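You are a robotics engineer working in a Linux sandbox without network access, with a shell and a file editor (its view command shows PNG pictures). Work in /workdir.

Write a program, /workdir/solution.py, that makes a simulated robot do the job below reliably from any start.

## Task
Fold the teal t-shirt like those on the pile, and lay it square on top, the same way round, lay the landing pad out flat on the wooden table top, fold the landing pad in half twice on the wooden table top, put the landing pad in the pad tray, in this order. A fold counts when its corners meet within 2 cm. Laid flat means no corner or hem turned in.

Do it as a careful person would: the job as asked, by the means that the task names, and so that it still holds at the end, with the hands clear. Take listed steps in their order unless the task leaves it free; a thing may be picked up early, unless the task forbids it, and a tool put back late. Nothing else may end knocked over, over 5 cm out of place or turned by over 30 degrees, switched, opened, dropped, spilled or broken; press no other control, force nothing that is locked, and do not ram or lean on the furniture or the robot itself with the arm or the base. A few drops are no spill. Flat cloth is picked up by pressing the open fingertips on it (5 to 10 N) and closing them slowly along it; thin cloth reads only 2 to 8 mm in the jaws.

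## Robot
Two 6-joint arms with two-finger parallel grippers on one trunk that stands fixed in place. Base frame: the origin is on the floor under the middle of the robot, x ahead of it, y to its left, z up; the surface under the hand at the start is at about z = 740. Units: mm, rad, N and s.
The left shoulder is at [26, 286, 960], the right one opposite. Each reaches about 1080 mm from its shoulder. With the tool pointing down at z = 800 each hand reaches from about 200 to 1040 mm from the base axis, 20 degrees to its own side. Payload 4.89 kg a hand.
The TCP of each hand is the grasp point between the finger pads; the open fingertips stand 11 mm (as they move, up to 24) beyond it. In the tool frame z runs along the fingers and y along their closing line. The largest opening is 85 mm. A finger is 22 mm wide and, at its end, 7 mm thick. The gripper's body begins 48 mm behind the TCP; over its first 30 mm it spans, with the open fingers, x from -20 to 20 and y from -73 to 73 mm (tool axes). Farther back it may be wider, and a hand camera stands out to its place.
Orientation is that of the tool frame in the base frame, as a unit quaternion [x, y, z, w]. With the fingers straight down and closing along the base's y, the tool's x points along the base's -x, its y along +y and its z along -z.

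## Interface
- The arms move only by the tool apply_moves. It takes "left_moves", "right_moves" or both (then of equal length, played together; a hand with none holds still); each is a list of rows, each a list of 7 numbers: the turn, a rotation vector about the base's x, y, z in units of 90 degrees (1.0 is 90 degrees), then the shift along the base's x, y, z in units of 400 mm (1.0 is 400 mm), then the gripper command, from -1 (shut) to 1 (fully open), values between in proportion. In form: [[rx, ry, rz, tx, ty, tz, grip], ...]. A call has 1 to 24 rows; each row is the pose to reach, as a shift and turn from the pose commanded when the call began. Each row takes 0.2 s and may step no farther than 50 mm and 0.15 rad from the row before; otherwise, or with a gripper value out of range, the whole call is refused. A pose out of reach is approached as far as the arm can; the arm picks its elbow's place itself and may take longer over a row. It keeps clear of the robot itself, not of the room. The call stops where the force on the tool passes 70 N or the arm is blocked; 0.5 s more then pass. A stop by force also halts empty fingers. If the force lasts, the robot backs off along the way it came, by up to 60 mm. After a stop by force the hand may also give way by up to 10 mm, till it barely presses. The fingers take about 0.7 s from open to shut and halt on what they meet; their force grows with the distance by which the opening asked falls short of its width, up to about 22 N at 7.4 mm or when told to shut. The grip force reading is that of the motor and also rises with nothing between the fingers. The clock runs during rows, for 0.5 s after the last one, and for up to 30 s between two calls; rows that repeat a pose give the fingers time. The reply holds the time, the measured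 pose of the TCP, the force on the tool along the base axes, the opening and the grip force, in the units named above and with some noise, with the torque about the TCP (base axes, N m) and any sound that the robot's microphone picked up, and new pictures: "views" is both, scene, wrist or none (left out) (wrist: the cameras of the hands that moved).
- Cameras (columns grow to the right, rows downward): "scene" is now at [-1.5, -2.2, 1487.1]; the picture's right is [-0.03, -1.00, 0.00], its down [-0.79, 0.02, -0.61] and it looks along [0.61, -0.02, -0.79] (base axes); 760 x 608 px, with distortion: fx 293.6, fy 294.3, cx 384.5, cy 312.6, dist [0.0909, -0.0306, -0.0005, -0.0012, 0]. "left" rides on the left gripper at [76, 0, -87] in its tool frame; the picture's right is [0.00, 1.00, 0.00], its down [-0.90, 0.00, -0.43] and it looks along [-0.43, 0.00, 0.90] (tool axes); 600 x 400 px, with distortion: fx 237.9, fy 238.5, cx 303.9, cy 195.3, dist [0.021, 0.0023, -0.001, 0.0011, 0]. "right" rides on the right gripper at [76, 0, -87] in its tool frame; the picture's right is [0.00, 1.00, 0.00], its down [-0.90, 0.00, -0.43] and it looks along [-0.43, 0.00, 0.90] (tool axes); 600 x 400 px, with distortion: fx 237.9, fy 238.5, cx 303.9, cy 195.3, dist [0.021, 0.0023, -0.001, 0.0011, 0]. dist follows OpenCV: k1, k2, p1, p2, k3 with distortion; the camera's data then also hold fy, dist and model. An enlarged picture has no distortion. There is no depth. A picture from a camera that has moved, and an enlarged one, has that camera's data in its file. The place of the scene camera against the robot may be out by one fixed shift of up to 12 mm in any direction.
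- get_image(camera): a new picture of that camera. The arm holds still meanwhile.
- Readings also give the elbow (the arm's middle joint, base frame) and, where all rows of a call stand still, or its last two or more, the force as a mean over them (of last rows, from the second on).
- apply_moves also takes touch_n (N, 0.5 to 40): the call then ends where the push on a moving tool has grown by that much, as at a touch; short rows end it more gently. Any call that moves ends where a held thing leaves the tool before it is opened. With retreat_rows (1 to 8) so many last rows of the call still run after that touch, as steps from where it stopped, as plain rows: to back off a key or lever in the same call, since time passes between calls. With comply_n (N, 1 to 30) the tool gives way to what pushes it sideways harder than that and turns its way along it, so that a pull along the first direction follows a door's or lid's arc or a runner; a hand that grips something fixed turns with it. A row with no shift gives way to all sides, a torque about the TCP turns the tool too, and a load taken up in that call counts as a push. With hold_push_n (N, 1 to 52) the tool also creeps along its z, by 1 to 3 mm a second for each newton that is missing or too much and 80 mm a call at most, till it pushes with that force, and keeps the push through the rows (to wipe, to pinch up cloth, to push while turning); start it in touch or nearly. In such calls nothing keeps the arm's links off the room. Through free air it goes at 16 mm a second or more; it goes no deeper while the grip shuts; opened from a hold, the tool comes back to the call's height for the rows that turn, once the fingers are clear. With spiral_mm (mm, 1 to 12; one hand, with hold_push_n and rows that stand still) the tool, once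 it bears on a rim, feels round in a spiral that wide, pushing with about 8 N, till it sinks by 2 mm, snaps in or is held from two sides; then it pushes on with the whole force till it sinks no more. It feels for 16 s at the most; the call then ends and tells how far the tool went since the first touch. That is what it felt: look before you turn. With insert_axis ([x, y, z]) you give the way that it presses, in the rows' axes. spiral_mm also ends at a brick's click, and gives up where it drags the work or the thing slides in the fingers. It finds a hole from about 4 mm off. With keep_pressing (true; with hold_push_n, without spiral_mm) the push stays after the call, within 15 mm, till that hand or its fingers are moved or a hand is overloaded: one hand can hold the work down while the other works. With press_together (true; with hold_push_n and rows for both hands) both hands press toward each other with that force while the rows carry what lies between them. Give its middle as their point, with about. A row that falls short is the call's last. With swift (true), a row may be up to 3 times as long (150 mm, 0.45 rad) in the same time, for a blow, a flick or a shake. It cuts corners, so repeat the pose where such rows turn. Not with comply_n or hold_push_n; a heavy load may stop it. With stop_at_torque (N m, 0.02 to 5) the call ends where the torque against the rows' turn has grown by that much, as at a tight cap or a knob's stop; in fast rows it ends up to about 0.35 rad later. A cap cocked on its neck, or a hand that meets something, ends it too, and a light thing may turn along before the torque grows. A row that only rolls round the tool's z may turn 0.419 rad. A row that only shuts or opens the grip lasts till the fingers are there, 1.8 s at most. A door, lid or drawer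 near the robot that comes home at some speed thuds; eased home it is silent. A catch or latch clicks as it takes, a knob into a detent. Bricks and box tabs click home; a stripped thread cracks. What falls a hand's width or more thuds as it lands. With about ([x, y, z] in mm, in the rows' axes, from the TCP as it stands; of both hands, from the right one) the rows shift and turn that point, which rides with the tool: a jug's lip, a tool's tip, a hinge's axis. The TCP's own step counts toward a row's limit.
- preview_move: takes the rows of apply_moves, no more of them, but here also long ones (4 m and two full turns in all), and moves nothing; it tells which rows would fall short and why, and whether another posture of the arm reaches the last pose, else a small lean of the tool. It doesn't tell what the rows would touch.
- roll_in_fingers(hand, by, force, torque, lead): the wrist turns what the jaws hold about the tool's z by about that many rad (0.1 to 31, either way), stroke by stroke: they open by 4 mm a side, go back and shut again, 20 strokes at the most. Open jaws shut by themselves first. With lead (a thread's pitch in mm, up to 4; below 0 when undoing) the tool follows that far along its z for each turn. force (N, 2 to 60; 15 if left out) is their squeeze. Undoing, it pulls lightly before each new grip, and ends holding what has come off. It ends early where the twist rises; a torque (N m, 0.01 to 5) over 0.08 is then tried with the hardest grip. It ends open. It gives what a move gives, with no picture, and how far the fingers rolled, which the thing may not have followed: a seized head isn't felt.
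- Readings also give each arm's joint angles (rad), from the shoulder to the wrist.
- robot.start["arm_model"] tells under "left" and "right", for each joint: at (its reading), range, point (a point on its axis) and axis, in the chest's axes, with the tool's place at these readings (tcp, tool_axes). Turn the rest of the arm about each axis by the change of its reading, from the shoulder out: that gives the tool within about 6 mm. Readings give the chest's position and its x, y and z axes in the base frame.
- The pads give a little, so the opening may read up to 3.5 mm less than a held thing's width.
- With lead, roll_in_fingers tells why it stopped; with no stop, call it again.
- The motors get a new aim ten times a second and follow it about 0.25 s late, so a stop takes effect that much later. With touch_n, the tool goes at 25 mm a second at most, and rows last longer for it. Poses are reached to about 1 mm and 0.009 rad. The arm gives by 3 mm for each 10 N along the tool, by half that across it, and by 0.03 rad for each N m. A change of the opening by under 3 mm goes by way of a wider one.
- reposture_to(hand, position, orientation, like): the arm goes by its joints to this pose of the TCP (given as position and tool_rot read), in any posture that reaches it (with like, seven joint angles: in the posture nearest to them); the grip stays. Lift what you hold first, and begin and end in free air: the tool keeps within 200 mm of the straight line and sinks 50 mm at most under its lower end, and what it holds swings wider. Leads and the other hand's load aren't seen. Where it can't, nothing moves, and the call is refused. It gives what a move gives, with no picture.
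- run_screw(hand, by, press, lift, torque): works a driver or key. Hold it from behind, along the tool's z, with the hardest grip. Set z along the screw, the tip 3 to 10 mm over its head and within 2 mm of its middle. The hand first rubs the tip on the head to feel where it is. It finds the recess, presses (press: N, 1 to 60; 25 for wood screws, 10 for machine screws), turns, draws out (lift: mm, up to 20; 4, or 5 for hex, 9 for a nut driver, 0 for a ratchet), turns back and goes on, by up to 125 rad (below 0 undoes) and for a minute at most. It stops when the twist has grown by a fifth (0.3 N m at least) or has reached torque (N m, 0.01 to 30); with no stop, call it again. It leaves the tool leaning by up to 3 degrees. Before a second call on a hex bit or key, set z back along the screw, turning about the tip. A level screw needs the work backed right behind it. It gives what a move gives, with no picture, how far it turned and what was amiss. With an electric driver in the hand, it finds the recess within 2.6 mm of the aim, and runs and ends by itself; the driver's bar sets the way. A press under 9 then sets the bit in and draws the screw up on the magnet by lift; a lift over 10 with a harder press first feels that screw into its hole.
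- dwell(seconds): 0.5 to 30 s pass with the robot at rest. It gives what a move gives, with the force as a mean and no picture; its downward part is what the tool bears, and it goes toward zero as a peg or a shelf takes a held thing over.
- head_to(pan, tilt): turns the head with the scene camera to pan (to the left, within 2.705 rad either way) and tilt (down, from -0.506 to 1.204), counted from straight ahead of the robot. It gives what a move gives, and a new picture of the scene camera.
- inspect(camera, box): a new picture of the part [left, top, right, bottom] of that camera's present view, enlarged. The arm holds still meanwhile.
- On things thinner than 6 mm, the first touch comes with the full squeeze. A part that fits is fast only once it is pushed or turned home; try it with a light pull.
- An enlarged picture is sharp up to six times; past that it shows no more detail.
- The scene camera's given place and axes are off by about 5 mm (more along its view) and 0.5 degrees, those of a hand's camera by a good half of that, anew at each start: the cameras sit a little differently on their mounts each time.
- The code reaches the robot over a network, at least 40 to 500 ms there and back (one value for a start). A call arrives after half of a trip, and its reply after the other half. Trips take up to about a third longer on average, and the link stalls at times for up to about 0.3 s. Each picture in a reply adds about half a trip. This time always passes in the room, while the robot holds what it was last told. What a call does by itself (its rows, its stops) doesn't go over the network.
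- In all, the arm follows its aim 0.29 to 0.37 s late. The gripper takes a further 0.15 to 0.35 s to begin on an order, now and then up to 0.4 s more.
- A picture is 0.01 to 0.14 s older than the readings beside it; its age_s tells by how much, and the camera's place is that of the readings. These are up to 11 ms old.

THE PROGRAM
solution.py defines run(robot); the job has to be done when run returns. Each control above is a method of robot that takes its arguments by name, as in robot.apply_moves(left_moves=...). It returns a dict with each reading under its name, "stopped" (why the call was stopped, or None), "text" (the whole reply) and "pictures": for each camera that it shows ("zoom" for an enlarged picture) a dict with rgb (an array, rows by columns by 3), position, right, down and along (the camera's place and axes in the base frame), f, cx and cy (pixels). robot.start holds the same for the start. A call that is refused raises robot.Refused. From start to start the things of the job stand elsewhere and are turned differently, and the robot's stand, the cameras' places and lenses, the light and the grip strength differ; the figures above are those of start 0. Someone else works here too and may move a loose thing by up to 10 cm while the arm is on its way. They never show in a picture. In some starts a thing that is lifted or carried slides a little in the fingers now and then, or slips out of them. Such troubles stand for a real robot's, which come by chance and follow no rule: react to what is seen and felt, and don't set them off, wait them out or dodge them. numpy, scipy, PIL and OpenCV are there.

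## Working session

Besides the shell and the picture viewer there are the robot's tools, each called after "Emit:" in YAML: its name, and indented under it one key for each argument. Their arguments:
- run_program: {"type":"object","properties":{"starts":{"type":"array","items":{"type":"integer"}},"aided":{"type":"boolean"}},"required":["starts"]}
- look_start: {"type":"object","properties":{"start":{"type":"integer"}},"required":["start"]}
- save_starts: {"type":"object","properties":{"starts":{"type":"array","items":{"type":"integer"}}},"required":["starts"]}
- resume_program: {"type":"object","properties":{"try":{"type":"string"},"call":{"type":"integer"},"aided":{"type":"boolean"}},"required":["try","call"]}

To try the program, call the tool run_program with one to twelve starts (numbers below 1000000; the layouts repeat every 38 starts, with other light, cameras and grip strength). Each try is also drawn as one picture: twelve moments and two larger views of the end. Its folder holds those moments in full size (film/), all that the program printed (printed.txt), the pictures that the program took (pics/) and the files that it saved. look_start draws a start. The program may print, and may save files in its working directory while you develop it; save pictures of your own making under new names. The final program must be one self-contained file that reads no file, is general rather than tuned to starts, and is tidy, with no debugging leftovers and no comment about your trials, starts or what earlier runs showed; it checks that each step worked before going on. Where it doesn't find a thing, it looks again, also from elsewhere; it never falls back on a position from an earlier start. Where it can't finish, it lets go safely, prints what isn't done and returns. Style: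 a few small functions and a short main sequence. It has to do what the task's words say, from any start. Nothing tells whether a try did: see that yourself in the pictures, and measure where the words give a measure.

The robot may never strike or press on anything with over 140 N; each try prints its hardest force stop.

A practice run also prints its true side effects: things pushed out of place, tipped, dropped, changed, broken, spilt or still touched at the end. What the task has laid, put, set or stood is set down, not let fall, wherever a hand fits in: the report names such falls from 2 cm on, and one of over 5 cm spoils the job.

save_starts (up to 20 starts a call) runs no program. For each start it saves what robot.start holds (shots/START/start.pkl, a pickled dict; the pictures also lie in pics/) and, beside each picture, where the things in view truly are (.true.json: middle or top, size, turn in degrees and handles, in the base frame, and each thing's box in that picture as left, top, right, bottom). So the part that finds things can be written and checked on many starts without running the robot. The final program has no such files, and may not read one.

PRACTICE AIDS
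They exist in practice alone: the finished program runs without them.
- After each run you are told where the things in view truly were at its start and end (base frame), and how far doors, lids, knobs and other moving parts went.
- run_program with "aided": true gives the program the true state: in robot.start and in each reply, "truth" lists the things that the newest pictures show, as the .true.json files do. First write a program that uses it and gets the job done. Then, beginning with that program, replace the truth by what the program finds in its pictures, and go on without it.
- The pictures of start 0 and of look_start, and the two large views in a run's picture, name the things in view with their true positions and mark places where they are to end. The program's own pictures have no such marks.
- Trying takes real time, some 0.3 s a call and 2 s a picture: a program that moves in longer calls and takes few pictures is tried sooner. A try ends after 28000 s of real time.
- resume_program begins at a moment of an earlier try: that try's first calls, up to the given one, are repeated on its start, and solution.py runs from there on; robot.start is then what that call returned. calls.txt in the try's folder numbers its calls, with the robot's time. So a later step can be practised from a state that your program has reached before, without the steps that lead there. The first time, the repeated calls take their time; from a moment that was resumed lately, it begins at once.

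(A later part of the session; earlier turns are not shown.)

Emit:
run_program:
  starts: [38,39,40,41,45,47,52,60,65,69,70,4]
  aided: true

```text
start 38: the program ran to its end; ended at 65 s after 40 calls; force stops 0; side effects: none; picture: runs/014_start38/film.png
truly, at the start (base frame, mm): teal t-shirt middle [606.0, -300.0, 742.0], its own corners (two of the hem, then the upper outer ends) [[375.0, -133.0, 742.0], [375.0, -466.0, 742.0], [721.0, -552.0, 743.0], [721.0, -47.0, 743.0]], the middle of its top edge [809.0, -300.0, 742.0], 100% lying open; landing pad middle [520.0, 118.0, 741.0], its own corners [[302.0, 285.0, 731.0], [355.0, -93.0, 741.0], [729.0, -44.0, 744.0], [675.0, 334.0, 741.0]], 100% lying open; wooden table top top [705.0, -300.0, 740.0], turned -90.0 degrees; pad tray top [910.0, 336.0, 744.0], turned -171.0 degrees; pad tray middle [910.0, 336.0, 757.0], turned -171.0 degrees; folded teal t-shirt middle [545.0, -704.0, 771.0], turned -89.0 degrees
truly, at the end (base frame, mm): teal t-shirt middle [614.0, -261.0, 747.0], its own corners (two of the hem, then the upper outer ends) [[393.0, -167.0, 742.0], [379.0, -352.0, 742.0], [719.0, -456.0, 742.0], [730.0, -196.0, 741.0]], the middle of its top edge [813.0, -208.0, 742.0], 58% lying open; landing pad middle [520.0, 118.0, 741.0], its own corners [[302.0, 285.0, 731.0], [355.0, -93.0, 741.0], [730.0, -44.0, 741.0], [675.0, 334.0, 741.0]], 100% lying open; wooden table top top [705.0, -300.0, 740.0], turned -90.0 degrees; pad tray top [910.0, 336.0, 744.0], turned -171.0 degrees

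start 39: the program ran to its end; ended at 105 s after 53 calls; force stops 0; side effects: crew tee on the floor; picture: runs/014_start39/film.png
truly, at the start (base frame, mm): teal t-shirt middle [456.0, -250.0, 742.0], its own corners (two of the hem, then the upper outer ends) [[225.0, -83.0, 742.0], [225.0, -416.0, 742.0], [571.0, -502.0, 743.0], [571.0, 3.0, 743.0]], the middle of its top edge [659.0, -250.0, 742.0], 100% lying open; landing pad middle [353.0, 119.0, 755.0], its own corners [[246.0, 233.0, 754.0], [243.0, 23.0, 741.0], [459.0, 27.0, 741.0], [457.0, 218.0, 741.0]], 35% lying open; wooden table top top [555.0, -250.0, 740.0], turned -90.0 degrees; pad tray top [665.0, 365.0, 744.0], turned -89.0 degrees; pad tray middle [665.0, 365.0, 757.0], turned -89.0 degrees
truly, at the end (base frame, mm): teal t-shirt middle [503.0, 577.0, 13.0], its own corners (two of the hem, then the upper outer ends) [[386.0, 369.0, 2.0], [407.0, 490.0, 19.0], [623.0, 766.0, 7.0], [579.0, 507.0, 5.0]], the middle of its top edge [518.0, 725.0, 2.0], 39% lying open; landing pad middle [359.0, 125.0, 755.0], its own corners [[246.0, 233.0, 754.0], [249.0, 5.0, 741.0], [468.0, 95.0, 741.0], [457.0, 219.0, 741.0]], 36% lying open; wooden table top top [555.0, -250.0, 740.0], turned -90.0 degrees; pad tray top [665.0, 365.0, 744.0], turned -89.0 degrees; folded teal t-shirt middle [395.0, -655.0, 771.0], turned -89.0 degrees; folded teal t-shirt middle [405.0, -650.0, 750.0], turned -91.0 degrees

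start 40: the program ran to its end; ended at 86 s after 52 calls; force stops 1, the hardest at 70 N; side effects: crew pile is still touched; picture: runs/014_start40/film.png
truly, at the start (base frame, mm): teal t-shirt middle [506.0, -150.0, 742.0], its own corners (two of the hem, then the upper outer ends) [[275.0, 17.0, 742.0], [275.0, -317.0, 742.0], [621.0, -402.0, 743.0], [621.0, 102.0, 743.0]], the middle of its top edge [709.0, -150.0, 742.0], 100% lying open; landing pad middle [399.0, 246.0, 740.0], its own corners [[210.0, 445.0, 731.0], [207.0, 63.0, 728.0], [581.0, 54.0, 747.0], [586.0, 435.0, 741.0]], 100% lying open; wooden table top top [605.0, -150.0, 740.0], turned -90.0 degrees; pad tray top [803.0, 288.0, 744.0], turned -163.0 degrees; pad tray middle [803.0, 288.0, 757.0], turned -163.0 degrees
truly, at the end (base frame, mm): teal t-shirt middle [558.0, 425.0, 762.0], its own corners (two of the hem, then the upper outer ends) [[517.0, 310.0, 767.0], [571.0, 499.0, 807.0], [581.0, 345.0, 743.0], [618.0, 413.0, 748.0]], the middle of its top edge [506.0, 373.0, 752.0], 20% lying open; landing pad middle [398.0, 258.0, 742.0], its own corners [[210.0, 445.0, 732.0], [221.0, 63.0, 738.0], [544.0, 235.0, 742.0], [586.0, 435.0, 741.0]], 88% lying open; wooden table top top [605.0, -150.0, 740.0], turned -90.0 degrees; pad tray top [803.0, 288.0, 744.0], turned -163.0 degrees; folded teal t-shirt middle [446.0, -556.0, 771.0], turned -89.0 degrees; folded teal t-shirt middle [455.0, -551.0, 750.0], turned -91.0 degrees

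start 41: the program ran to its end; ended at 84 s after 52 calls; force stops 2, the hardest at 70 N; side effects: crew pile is still touched; picture: runs/014_start41/film.png
truly, at the start (base frame, mm): teal t-shirt middle [606.0, -150.0, 742.0], its own corners (two of the hem, then the upper outer ends) [[375.0, 17.0, 742.0], [375.0, -316.0, 742.0], [721.0, -402.0, 743.0], [721.0, 103.0, 743.0]], the middle of its top edge [809.0, -150.0, 742.0], 100% lying open; landing pad middle [483.0, 261.0, 739.0], its own corners [[312.0, 435.0, 686.0], [313.0, 56.0, 731.0], [686.0, 92.0, 748.0], [644.0, 472.0, 741.0]], 100% lying open; wooden table top top [705.0, -150.0, 740.0], turned -90.0 degrees; pad tray top [868.0, 253.0, 744.0], turned 1.0 degrees; folded teal t-shirt middle [545.0, -554.0, 771.0], turned -89.0 degrees; folded teal t-shirt middle [555.0, -550.0, 750.0], turned -91.0 degrees
truly, at the end (base frame, mm): teal t-shirt middle [579.0, 491.0, 761.0], its own corners (two of the hem, then the upper outer ends) [[522.0, 534.0, 784.0], [560.0, 619.0, 746.0], [624.0, 372.0, 743.0], [643.0, 426.0, 752.0]], the middle of its top edge [577.0, 398.0, 764.0], 21% lying open; landing pad middle [483.0, 261.0, 739.0], its own corners [[313.0, 435.0, 686.0], [313.0, 56.0, 731.0], [686.0, 92.0, 741.0], [644.0, 472.0, 741.0]], 99% lying open; wooden table top top [705.0, -150.0, 740.0], turned -90.0 degrees; pad tray top [868.0, 253.0, 744.0], turned 1.0 degrees; folded teal t-shirt middle [547.0, -557.0, 771.0], turned -88.0 degrees; folded teal t-shirt middle [556.0, -551.0, 750.0], turned -91.0 degrees

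start 45: the program ran to its end; ended at 69 s after 42 calls; force stops 0; side effects: none; picture: runs/014_start45/film.png
truly, at the start (base frame, mm): teal t-shirt middle [556.0, -200.0, 742.0], its own corners (two of the hem, then the upper outer ends) [[325.0, -33.0, 742.0], [325.0, -366.0, 742.0], [671.0, -452.0, 743.0], [671.0, 52.0, 743.0]], the middle of its top edge [759.0, -200.0, 742.0], 100% lying open; landing pad middle [432.0, 218.0, 739.0], its own corners [[259.0, 431.0, 727.0], [267.0, 52.0, 686.0], [598.0, 13.0, 749.0], [631.0, 393.0, 741.0]], 99% lying open; wooden table top top [655.0, -200.0, 740.0], turned -90.0 degrees; pad tray top [787.0, 396.0, 744.0], turned 6.0 degrees; pad tray middle [787.0, 396.0, 757.0], turned 6.0 degrees
truly, at the end (base frame, mm): teal t-shirt middle [576.0, -620.0, 791.0], its own corners (two of the hem, then the upper outer ends) [[643.0, -499.0, 742.0], [570.0, -409.0, 750.0], [617.0, -659.0, 769.0], [573.0, -684.0, 789.0]], the middle of its top edge [613.0, -674.0, 775.0], 32% lying open; landing pad middle [432.0, 218.0, 739.0], its own corners [[259.0, 431.0, 727.0], [267.0, 52.0, 686.0], [599.0, 12.0, 741.0], [631.0, 393.0, 741.0]], 99% lying open; wooden table top top [655.0, -200.0, 740.0], turned -90.0 degrees; pad tray top [787.0, 396.0, 744.0], turned 6.0 degrees; folded teal t-shirt middle [495.0, -605.0, 771.0], turned -89.0 degrees; folded teal t-shirt middle [505.0, -601.0, 750.0], turned -91.0 degrees

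start 47: the program ran to its end; ended at 90 s after 52 calls; force stops 2, the hardest at 70 N; side effects: crew pile is still touched; picture: runs/014_start47/film.png
truly, at the start (base frame, mm): teal t-shirt middle [556.0, -200.0, 742.0], its own corners (two of the hem, then the upper outer ends) [[325.0, -33.0, 742.0], [325.0, -366.0, 742.0], [671.0, -452.0, 743.0], [671.0, 53.0, 743.0]], the middle of its top edge [759.0, -200.0, 742.0], 100% lying open; landing pad middle [457.0, 218.0, 740.0], its own corners [[319.0, 458.0, 741.0], [259.0, 90.0, 690.0], [587.0, -12.0, 747.0], [684.0, 356.0, 741.0]], 100% lying open; wooden table top top [655.0, -200.0, 740.0], turned -90.0 degrees; pad tray top [830.0, 377.0, 744.0], turned 174.0 degrees; folded teal t-shirt middle [495.0, -604.0, 771.0], turned -89.0 degrees; pad tray middle [830.0, 377.0, 757.0], turned 174.0 degrees; folded teal t-shirt middle [505.0, -600.0, 750.0], turned -91.0 degrees
truly, at the end (base frame, mm): teal t-shirt middle [572.0, 527.0, 761.0], its own corners (two of the hem, then the upper outer ends) [[558.0, 623.0, 807.0], [585.0, 654.0, 681.0], [628.0, 382.0, 743.0], [585.0, 439.0, 754.0]], the middle of its top edge [497.0, 451.0, 742.0], 22% lying open; landing pad middle [457.0, 219.0, 740.0], its own corners [[319.0, 458.0, 741.0], [259.0, 89.0, 691.0], [583.0, -11.0, 741.0], [684.0, 356.0, 741.0]], 100% lying open; wooden table top top [655.0, -200.0, 740.0], turned -90.0 degrees; pad tray top [830.0, 377.0, 744.0], turned 174.0 degrees; folded teal t-shirt middle [497.0, -606.0, 771.0], turned -88.0 degrees; folded teal t-shirt middle [506.0, -601.0, 750.0], turned -91.0 degrees

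start 52: the program ran to its end; ended at 114 s after 52 calls; force stops 2, the hardest at 70 N; side effects: crew pile is still touched; picture: runs/014_start52/film.png
truly, at the start (base frame, mm): teal t-shirt middle [556.0, -100.0, 742.0], its own corners (two of the hem, then the upper outer ends) [[325.0, 67.0, 742.0], [325.0, -266.0, 742.0], [671.0, -352.0, 743.0], [671.0, 152.0, 743.0]], the middle of its top edge [759.0, -100.0, 742.0], 100% lying open; landing pad middle [453.0, 269.0, 755.0], its own corners [[346.0, 383.0, 754.0], [343.0, 173.0, 741.0], [559.0, 177.0, 741.0], [557.0, 368.0, 741.0]], 35% lying open; wooden table top top [655.0, -100.0, 740.0], turned -90.0 degrees; pad tray top [738.0, 490.0, 744.0], turned -5.0 degrees; pad tray middle [738.0, 490.0, 757.0], turned -5.0 degrees; folded teal t-shirt middle [495.0, -505.0, 771.0], turned -89.0 degrees
truly, at the end (base frame, mm): teal t-shirt middle [562.0, 465.0, 766.0], its own corners (two of the hem, then the upper outer ends) [[508.0, 564.0, 764.0], [526.0, 556.0, 741.0], [621.0, 345.0, 748.0], [637.0, 387.0, 768.0]], the middle of its top edge [555.0, 350.0, 770.0], 25% lying open; landing pad middle [458.0, 284.0, 755.0], its own corners [[346.0, 383.0, 754.0], [344.0, 158.0, 741.0], [556.0, 335.0, 747.0], [557.0, 367.0, 741.0]], 34% lying open; pad tray top [738.0, 490.0, 744.0], turned -5.0 degrees; folded teal t-shirt middle [495.0, -505.0, 771.0], turned -88.0 degrees; folded teal t-shirt middle [505.0, -501.0, 750.0], turned -91.0 degrees

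start 60: the program ran to its end; ended at 113 s after 60 calls; force stops 0; side effects: none; picture: runs/014_start60/film.png
truly, at the start (base frame, mm): teal t-shirt middle [656.0, -250.0, 742.0], its own corners (two of the hem, then the upper outer ends) [[425.0, -83.0, 742.0], [425.0, -416.0, 742.0], [771.0, -502.0, 743.0], [771.0, 2.0, 743.0]], the middle of its top edge [859.0, -250.0, 742.0], 100% lying open; landing pad middle [545.0, 165.0, 739.0], its own corners [[396.0, 399.0, 741.0], [366.0, 26.0, 683.0], [683.0, -59.0, 753.0], [765.0, 313.0, 741.0]], 100% lying open; wooden table top top [755.0, -250.0, 740.0], turned -90.0 degrees; pad tray top [905.0, 350.0, 744.0], turned 34.0 degrees
truly, at the end (base frame, mm): teal t-shirt middle [580.0, -650.0, 794.0], its own corners (two of the hem, then the upper outer ends) [[687.0, -517.0, 746.0], [570.0, -449.0, 744.0], [586.0, -708.0, 782.0], [539.0, -699.0, 798.0]], the middle of its top edge [589.0, -787.0, 743.0], 31% lying open; landing pad middle [545.0, 165.0, 739.0], its own corners [[396.0, 399.0, 741.0], [366.0, 26.0, 683.0], [684.0, -60.0, 741.0], [765.0, 313.0, 741.0]], 100% lying open; wooden table top top [755.0, -250.0, 740.0], turned -90.0 degrees; pad tray top [905.0, 350.0, 744.0], turned 34.0 degrees; folded teal t-shirt middle [595.0, -655.0, 771.0], turned -89.0 degrees; folded teal t-shirt middle [605.0, -651.0, 750.0], turned -91.0 degrees

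start 65: the program ran to its end; ended at 67 s after 43 calls; force stops 0; side effects: none; picture: runs/014_start65/film.png
truly, at the start (base frame, mm): teal t-shirt middle [556.0, -150.0, 742.0], its own corners (two of the hem, then the upper outer ends) [[325.0, 17.0, 742.0], [325.0, -316.0, 742.0], [671.0, -402.0, 743.0], [671.0, 102.0, 743.0]], the middle of its top edge [759.0, -150.0, 742.0], 100% lying open; landing pad middle [453.0, 219.0, 755.0], its own corners [[346.0, 333.0, 754.0], [343.0, 123.0, 741.0], [559.0, 127.0, 741.0], [557.0, 318.0, 741.0]], 35% lying open; wooden table top top [655.0, -150.0, 740.0], turned -90.0 degrees; pad tray top [645.0, 509.0, 744.0], turned 3.0 degrees; pad tray middle [645.0, 509.0, 757.0], turned 3.0 degrees
truly, at the end (base frame, mm): teal t-shirt middle [565.0, -635.0, 781.0], its own corners (two of the hem, then the upper outer ends) [[659.0, -541.0, 742.0], [584.0, -406.0, 753.0], [607.0, -661.0, 752.0], [542.0, -688.0, 753.0]], the middle of its top edge [605.0, -713.0, 754.0], 30% lying open; landing pad middle [453.0, 219.0, 755.0], its own corners [[346.0, 333.0, 754.0], [343.0, 123.0, 741.0], [559.0, 127.0, 741.0], [557.0, 318.0, 741.0]], 35% lying open; wooden table top top [655.0, -150.0, 740.0], turned -90.0 degrees; pad tray top [645.0, 509.0, 744.0], turned 3.0 degrees; folded teal t-shirt middle [495.0, -555.0, 771.0], turned -89.0 degrees; folded teal t-shirt middle [505.0, -551.0, 750.0], turned -91.0 degrees

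start 69: the program ran to its end; ended at 85 s after 43 calls; force stops 0; side effects: none; picture: runs/014_start69/film.png
truly, at the start (base frame, mm): teal t-shirt middle [556.0, -200.0, 742.0], its own corners (two of the hem, then the upper outer ends) [[325.0, -33.0, 742.0], [325.0, -366.0, 742.0], [671.0, -452.0, 743.0], [671.0, 52.0, 743.0]], the middle of its top edge [759.0, -200.0, 742.0], 100% lying open; landing pad middle [427.0, 232.0, 737.0], its own corners [[300.0, 479.0, 741.0], [268.0, 117.0, 649.0], [541.0, -6.0, 741.0], [658.0, 357.0, 748.0]], 97% lying open; wooden table top top [655.0, -200.0, 740.0], turned -90.0 degrees; pad tray top [832.0, 359.0, 744.0], turned 137.0 degrees; pad tray middle [832.0, 359.0, 757.0], turned 137.0 degrees; folded teal t-shirt middle [495.0, -605.0, 771.0], turned -89.0 degrees; folded teal t-shirt middle [505.0, -601.0, 750.0], turned -91.0 degrees
truly, at the end (base frame, mm): teal t-shirt middle [567.0, -635.0, 781.0], its own corners (two of the hem, then the upper outer ends) [[563.0, -450.0, 746.0], [652.0, -442.0, 746.0], [612.0, -658.0, 760.0], [610.0, -677.0, 743.0]], the middle of its top edge [560.0, -739.0, 742.0], 35% lying open; landing pad middle [427.0, 232.0, 737.0], its own corners [[300.0, 479.0, 741.0], [268.0, 117.0, 649.0], [541.0, -6.0, 741.0], [658.0, 357.0, 748.0]], 97% lying open; pad tray top [832.0, 359.0, 744.0], turned 137.0 degrees; folded teal t-shirt middle [495.0, -605.0, 771.0], turned -89.0 degrees; folded teal t-shirt middle [505.0, -601.0, 750.0], turned -91.0 degrees

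start 70: the program ran to its end; ended at 77 s after 43 calls; force stops 0; side effects: none; picture: runs/014_start70/film.png
truly, at the start (base frame, mm): teal t-shirt middle [656.0, -150.0, 742.0], its own corners (two of the hem, then the upper outer ends) [[425.0, 17.0, 742.0], [425.0, -316.0, 742.0], [771.0, -402.0, 743.0], [771.0, 102.0, 743.0]], the middle of its top edge [859.0, -150.0, 742.0], 100% lying open; landing pad middle [553.0, 219.0, 755.0], its own corners [[446.0, 333.0, 754.0], [443.0, 123.0, 741.0], [659.0, 127.0, 741.0], [657.0, 318.0, 741.0]], 35% lying open; wooden table top top [755.0, -150.0, 740.0], turned -90.0 degrees; pad tray top [838.0, 427.0, 744.0], turned 2.0 degrees; pad tray middle [838.0, 427.0, 757.0], turned 2.0 degrees
truly, at the end (base frame, mm): teal t-shirt middle [567.0, -621.0, 783.0], its own corners (two of the hem, then the upper outer ends) [[618.0, -461.0, 799.0], [603.0, -397.0, 742.0], [610.0, -650.0, 772.0], [607.0, -675.0, 741.0]], the middle of its top edge [601.0, -725.0, 746.0], 29% lying open; landing pad middle [553.0, 219.0, 755.0], its own corners [[446.0, 333.0, 754.0], [443.0, 123.0, 741.0], [659.0, 127.0, 741.0], [657.0, 318.0, 741.0]], 35% lying open; wooden table top top [755.0, -150.0, 740.0], turned -90.0 degrees; pad tray top [838.0, 427.0, 744.0], turned 2.0 degrees; folded teal t-shirt middle [595.0, -555.0, 771.0], turned -89.0 degrees; folded teal t-shirt middle [605.0, -551.0, 750.0], turned -91.0 degrees

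start 4: the program ran to its end; ended at 375 s after 860 calls; force stops 0; side effects: none; picture: runs/014_start4/film.png
truly, at the start (base frame, mm): teal t-shirt middle [606.0, -300.0, 742.0], its own corners (two of the hem, then the upper outer ends) [[375.0, -133.0, 742.0], [375.0, -466.0, 742.0], [721.0, -552.0, 743.0], [721.0, -47.0, 742.0]], the middle of its top edge [809.0, -300.0, 742.0], 100% lying open; landing pad middle [531.0, 105.0, 741.0], its own corners [[324.0, 289.0, 741.0], [350.0, -92.0, 741.0], [727.0, -72.0, 746.0], [702.0, 308.0, 741.0]], 100% lying open; wooden table top top [705.0, -300.0, 740.0], turned -90.0 degrees; pad tray top [895.0, 173.0, 744.0], turned -64.0 degrees; folded teal t-shirt middle [545.0, -704.0, 771.0], turned -89.0 degrees; folded teal t-shirt middle [555.0, -700.0, 750.0], turned -91.0 degrees
truly, at the end (base frame, mm): teal t-shirt middle [606.0, -300.0, 742.0], its own corners (two of the hem, then the upper outer ends) [[375.0, -133.0, 742.0], [375.0, -466.0, 742.0], [721.0, -552.0, 743.0], [721.0, -47.0, 742.0]], the middle of its top edge [809.0, -300.0, 742.0], 100% lying open; landing pad middle [531.0, 105.0, 741.0], its own corners [[324.0, 289.0, 741.0], [350.0, -92.0, 741.0], [727.0, -72.0, 746.0], [702.0, 308.0, 741.0]], 100% lying open; wooden table top top [705.0, -300.0, 740.0], turned -90.0 degrees; pad tray top [895.0, 173.0, 744.0], turned -64.0 degrees; folded teal t-shirt middle [545.0, -704.0, 771.0], turned -89.0 degrees; folded teal t-shirt middle [555.0, -700.0, 750.0], turned -91.0 degrees
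```

```bash
cd /workdir && ls && wc -l src/*.py dev/*.py tools/*
```

```text
__pycache__
dev
my
old
pics
runs
shots
solution.py
src
start0
tools
  105 src/00_head.py
  158 src/10_arms.py
  143 src/20_eye.py
  120 src/30_cloth.py
  173 src/40_job.py
  152 dev/base.py
   61 dev/dbg.py
   40 dev/e1.py
   58 dev/e10.py
   61 dev/e2.py
   36 dev/e3.py
   18 dev/e4.py
   96 dev/e5.py
  106 dev/e6.py
   25 dev/e7.py
   57 dev/e8.py
   82 dev/e9.py
    6 dev/ident.py
    8 dev/once.py
   88 dev/spy.py
   50 dev/v14.py
   39 dev/x.py
    2 tools/build.sh
   17 tools/calchk.py
   14 tools/crop.py
    5 tools/ed.py
   17 tools/feas.py
    6 tools/lib.py
   12 tools/mont.py
   35 tools/plan.py
   25 tools/probe.py
    8 tools/starts.py
   12 tools/starts2.py
    3 tools/steps.sh
   21 tools/vis.py
 1859 total
```

```bash
cd /workdir && cat src/00_head.py src/10_arms.py
```

```text
"""Folds the t-shirt onto the pile; lays the landing pad out, folds it twice and puts it in its tray.

Every fold is made alike: two hands pinch the cloth on the fold line, lift it till it hangs, and lay it down again.
"""
import itertools

import cv2
import numpy as np
from scipy import ndimage
from scipy.optimize import least_squares
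from scipy.spatial.transform import Rotation as Rot

HANDS = ("left", "right")
SIDE = {"left": 1, "right": -1}
UP = np.array([0.0, 0.0, 1.0])
QUARTER = np.pi / 2
TABLE = 740.0               # height of the table top
TIP = 24.0                  # shut fingertips beyond the TCP
REACH = 803.0               # usable stretch from shoulder to wrist
PAD_SIDE = 380.0
PILE_TOP = 42.0
TRAY_RIM = 35.0


class Failed(Exception):
    """A step did not work out."""


def require(condition, otherwise):
    if not condition:
        raise Failed(otherwise)


# ---------------------------------------------------------------- geometry

def unit(angle):
    return np.array([np.cos(angle), np.sin(angle)])


def heading(v):
    return float(np.arctan2(v[1], v[0]))


def wrap(angle, period=2 * np.pi):
    return (angle + period / 2) % period - period / 2


def area(outline):
    return cv2.contourArea(np.float32(outline))


def hull(outline):
    return cv2.convexHull(np.float32(outline))[:, 0]


def depth(outline, point):
    """How far the point lies inside the outline."""
    return cv2.pointPolygonTest(np.float32(outline), (float(point[0]), float(point[1])), True)


def evenly(outline, step=3.0):
    ring = np.vstack([outline, outline[:1]])
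    way = np.r_[0, np.cumsum(np.linalg.norm(np.diff(ring, axis=0), axis=1))]
    return np.stack([np.interp(np.arange(0, way[-1] + 1e-6, step), way, axis) for axis in ring.T], 1)


class Frame:
    """A rectangle on the table: u runs along its angle, v to the left of that."""

    def __init__(self, centre, angle, size=(0, 0)):
        self.centre, self.angle, self.size = np.array(centre, float), angle, np.array(size, float)
        self.axes = np.array([unit(angle), unit(angle + QUARTER)])

    @classmethod
    def fitted(cls, outline, near):
        """The rectangle that follows an outline's sides, with u the direction closest to `near`."""
        chords = (outline - np.roll(outline, 12, 0)) @ [1, 1j]
        axes = cls((0, 0), near + wrap(np.angle((chords ** 4).sum()) / 4 - near, QUARTER))
        low, high = np.percentile(axes.local(outline), [5, 95], axis=0)
        return cls(axes.at(*(low + high) / 2), axes.angle, high - low)

    def at(self, u, v=0.0):
        return self.centre + (u, v) @ self.axes

    def local(self, points):
        return (points - self.centre) @ self.axes.T

    def turned(self, quarters):
        return Frame(self.centre, self.angle + quarters * QUARTER, np.roll(self.size, quarters))

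    def lengthwise(self):
        """The same rectangle with u along its long side, away from the robot."""
        return self.turned(-1 if self.angle > 0 else 1) if self.size[1] > 1.4 * self.size[0] else self

    def edges(self, outline, u):
        """The v of the outline's left and right edge at u."""
        local = self.local(outline)
        off = np.abs(local[:, 0] - u)
        across = local[off < off.min() + 5, 1]
        return np.array([across.max(), across.min()])

    def rim(self):
        return evenly(self.centre + np.array([(1, 1), (-1, 1), (-1, -1), (1, -1)]) * self.size / 2 @ self.axes, 24)


# ---------------------------------------------------------------- arms

def pose(xy, height, yaw=0.0, lean=(0, 0), opening=0.0):
    """Fingertips at xy and height over the table; the wrist leans toward `lean` (rad)."""
    return np.array([xy[0], xy[1], height, yaw, lean[0], lean[1], opening], float)


def moved(p, by=(0, 0, 0), opening=None):
    return np.r_[p[:3] + by, p[3:6], p[6] if opening is None else opening]


def rotation(p):
    return Rot.from_rotvec([-p[5], p[4], 0]) * Rot.from_quat([-np.sin(p[3] / 2), np.cos(p[3] / 2), 0, 0])


def tcp(p):
    return p[:3] + TABLE * UP - rotation(p).apply(TIP * UP)


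def arm_shape(hand, p):
    """The arm's stretch, its pan angle and balls (x, y, z, radius) that cover its links."""
    tx, ty, tz = rotation(p).as_matrix().T
    base = np.array([60.0, 420.0 * SIDE[hand], 960.0])
    tip = p[:3] + TABLE * UP
    wrist = tip - 266 * tz
    span = max(np.hypot(*(wrist - base)[:2]), 135)
    pan = heading(wrist - base) + SIDE[hand] * np.arcsin(134 / span)
    out, left = np.r_[unit(pan), 0], np.r_[unit(pan + np.pi / 2), 0]
    inward = -SIDE[hand] * left
    link = np.cross(tz, left)
    link /= np.linalg.norm(link)
    knuckle = wrist - 100 * link
    far, high = (knuckle - base) @ out, (knuckle - base)[2]
    stretch = np.hypot(far, high)
    rise = np.arctan2(high, far) + np.arccos(np.clip((stretch ** 2 + 425 ** 2 - 392 ** 2) / (850 * stretch), -1, 1))
    elbow = base + 425 * (np.cos(rise) * out + np.sin(rise) * UP)
    rods = [(base - 120 * UP, base, 70, 3), (base, base + 150 * inward, 88, 3),
            (base + 138 * inward, elbow + 138 * inward, 56, 9), (elbow, elbow + 150 * inward, 84, 3),
            (elbow, knuckle - 127 * inward, 44, 9), (knuckle - 145 * inward, knuckle, 44, 4),
            (knuckle - 20 * link, wrist, 44, 4), (wrist - 20 * tz, tip - 110 * tz, 44, 5),
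            (tip - 90 * tz - 42 * ty, tip - 90 * tz + 42 * ty, 26, 3),
            (tip - 115 * tz + 50 * tx, tip - 115 * tz + 80 * tx, 25, 2), (tip - 50 * tz, tip - 12 * tz, 18, 2)]
    balls = [np.c_[np.linspace(a, b, n), np.full(n, r)] for a, b, r, n in rods]
    return stretch, pan, np.vstack(balls)


def reaching(hand, p):
    """The pose, leaned toward the shoulder as far as it takes to reach it."""
    home = np.array([60, 420 * SIDE[hand]]) - p[:2]
    p = p.copy()
    for _ in range(40):
        if arm_shape(hand, p)[0] <= REACH:
            break
        p[4:6] += 0.03 * home / np.linalg.norm(home)
    return p


def arm_gap(step):
    a, b = (arm_shape(h, step[h])[2] for h in HANDS)
    return (np.linalg.norm(a[:, None, :3] - b[None, :, :3], axis=2) - a[:, None, 3] - b[None, :, 3]).min()


def eased(step):
    """The step, with the wrists leaned so that the arms reach it and keep apart."""
    for lean in np.arange(0, 0.5, 0.04):
        poses = {h: reaching(h, p + pose((0, 0), 0, 0, (0, SIDE[h] * lean))) for h, p in step.items()}
        if len(poses) < 2 or arm_gap(poses) > 15:
            break
    return poses


def feasible(step):
    """Whether the two arms can take these poses with little leaning."""
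    for hand, p in step.items():
        stretch, pan, _ = arm_shape(hand, p)
        if not 180 < stretch < REACH + 70 or abs(p[3] - pan) > 3:
            return False
    return arm_gap({h: reaching(h, p) for h, p in step.items()}) > 15


class Arms:
    """Moves the hands through poses, each step given as {hand: pose}."""

    def __init__(self, robot):
        self.robot, self.state = robot, robot.start
        self.grip = {h: self.opening(h) if self.opening(h) > 18 else 0.0 for h in HANDS}

    def opening(self, hand):
        return self.state[hand + "_opening"]

    def at(self, hand):
        rot = Rot.from_quat(self.state[hand + "_tool_rot"])
        back = -rot.apply(UP)
        lean = back[:2] / np.sinc(np.arccos(min(back[2], 1.0)) / np.pi)
        ahead = (Rot.from_rotvec([lean[1], -lean[0], 0]) * rot).apply([-1, 0, 0])
        tip = np.array(self.state[hand + "_position"]) - TIP * back
        pan = -SIDE[hand] * self.state[hand + "_joint angles"][0]
        return pose(tip, tip[2] - TABLE, pan + wrap(heading(ahead) - pan), lean, self.grip[hand])

    def play(self, rows, **options):
        moves = {}
        for h in rows[0]:
            now = self.at(h)
            moves[h + "_moves"] = [np.r_[(rotation(r[h]) * rotation(now).inv()).as_rotvec() / (np.pi / 2),
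                                         (tcp(r[h]) - tcp(now)) / 400,
                                         np.clip(r[h][6] / 42.5 - 1, -1, 1)].tolist() for r in rows]
        self.state = self.robot.apply_moves(**moves, **options)
        self.grip.update({h: p[6] for h, p in rows[-1].items()})

    def go(self, *steps, pace=42):
        """Runs through the steps at `pace` mm a row, and goes on if cloth slips from a hand."""
        now = {h: self.at(h) for h in HANDS if any(h in s for s in steps)}
        rows = []
        for step in steps:
            goal = {**now, **eased(step)}
            change = [goal[h] - now[h] for h in now]
            n = int(max(max(np.linalg.norm(d[:3]) / pace, np.linalg.norm(d[3:6]) / 0.11) for d in change)) + 1
            rows += [{h: now[h] + (goal[h] - now[h]) * (i + 1) / n for h in now} for i in range(n)]
            now = goal
        while rows:
            self.play(rows[:24])
            misses = [max(np.linalg.norm((self.at(h) - p)[:6] * np.repeat([1, 150], 3)) for h, p in row.items())
                      for row in rows[:24]]
            if "left the tool" in (self.state["stopped"] or ""):
                return self.go(*rows[np.argmin(misses):], pace=pace + 1)
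            require(not self.state["stopped"] and misses[-1] < 16, "an arm was held up")
            rows = rows[24:]

    def park(self, aside=0):
        """Takes the hands out of the head camera's view."""
        risen = {h: moved(self.at(h), max(150 - self.at(h)[2], 0) * UP) for h in HANDS}
        parked = {"left": pose((560 - aside, 580 + aside), 300), "right": pose((560 - aside, -680 - aside), 300)}
        if any(np.linalg.norm(risen[h][:3] - parked[h][:3]) > 10 for h in HANDS):
            self.go(risen, parked)

    def holding(self, hands):
        return all(self.opening(h) > 0.8 for h in hands)

    def tension(self):
        """The pull of what is stretched between the hands."""
        pull = np.subtract(self.state["right_wrist_force"], self.state["left_wrist_force"])
        return pull[:2] @ unit(heading(self.at("left") - self.at("right"))) / 2

    def let_go(self, hands, opening):
        opened = {h: moved(self.at(h), opening=opening) for h in hands}
        self.go(opened)
        self.go({h: moved(p, -rotation(p).apply(40 * UP)) for h, p in opened.items()}, pace=15)

    def put_down(self):
        """Lowers whatever the hands hold till they touch, and lets go."""
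        hands = [h for h in HANDS if self.grip[h] == 0 and self.holding([h])]
        if hands:
            self.go({h: moved(self.at(h), min(110 - self.at(h)[2], 0) * UP) for h in hands})
            now = {h: self.at(h) for h in hands}
            self.play([{h: moved(p, (15 - p[2]) * i / 20 * UP) for h, p in now.items()} for i in range(1, 21)], touch_n=4)
            self.let_go(hands, 50)
```

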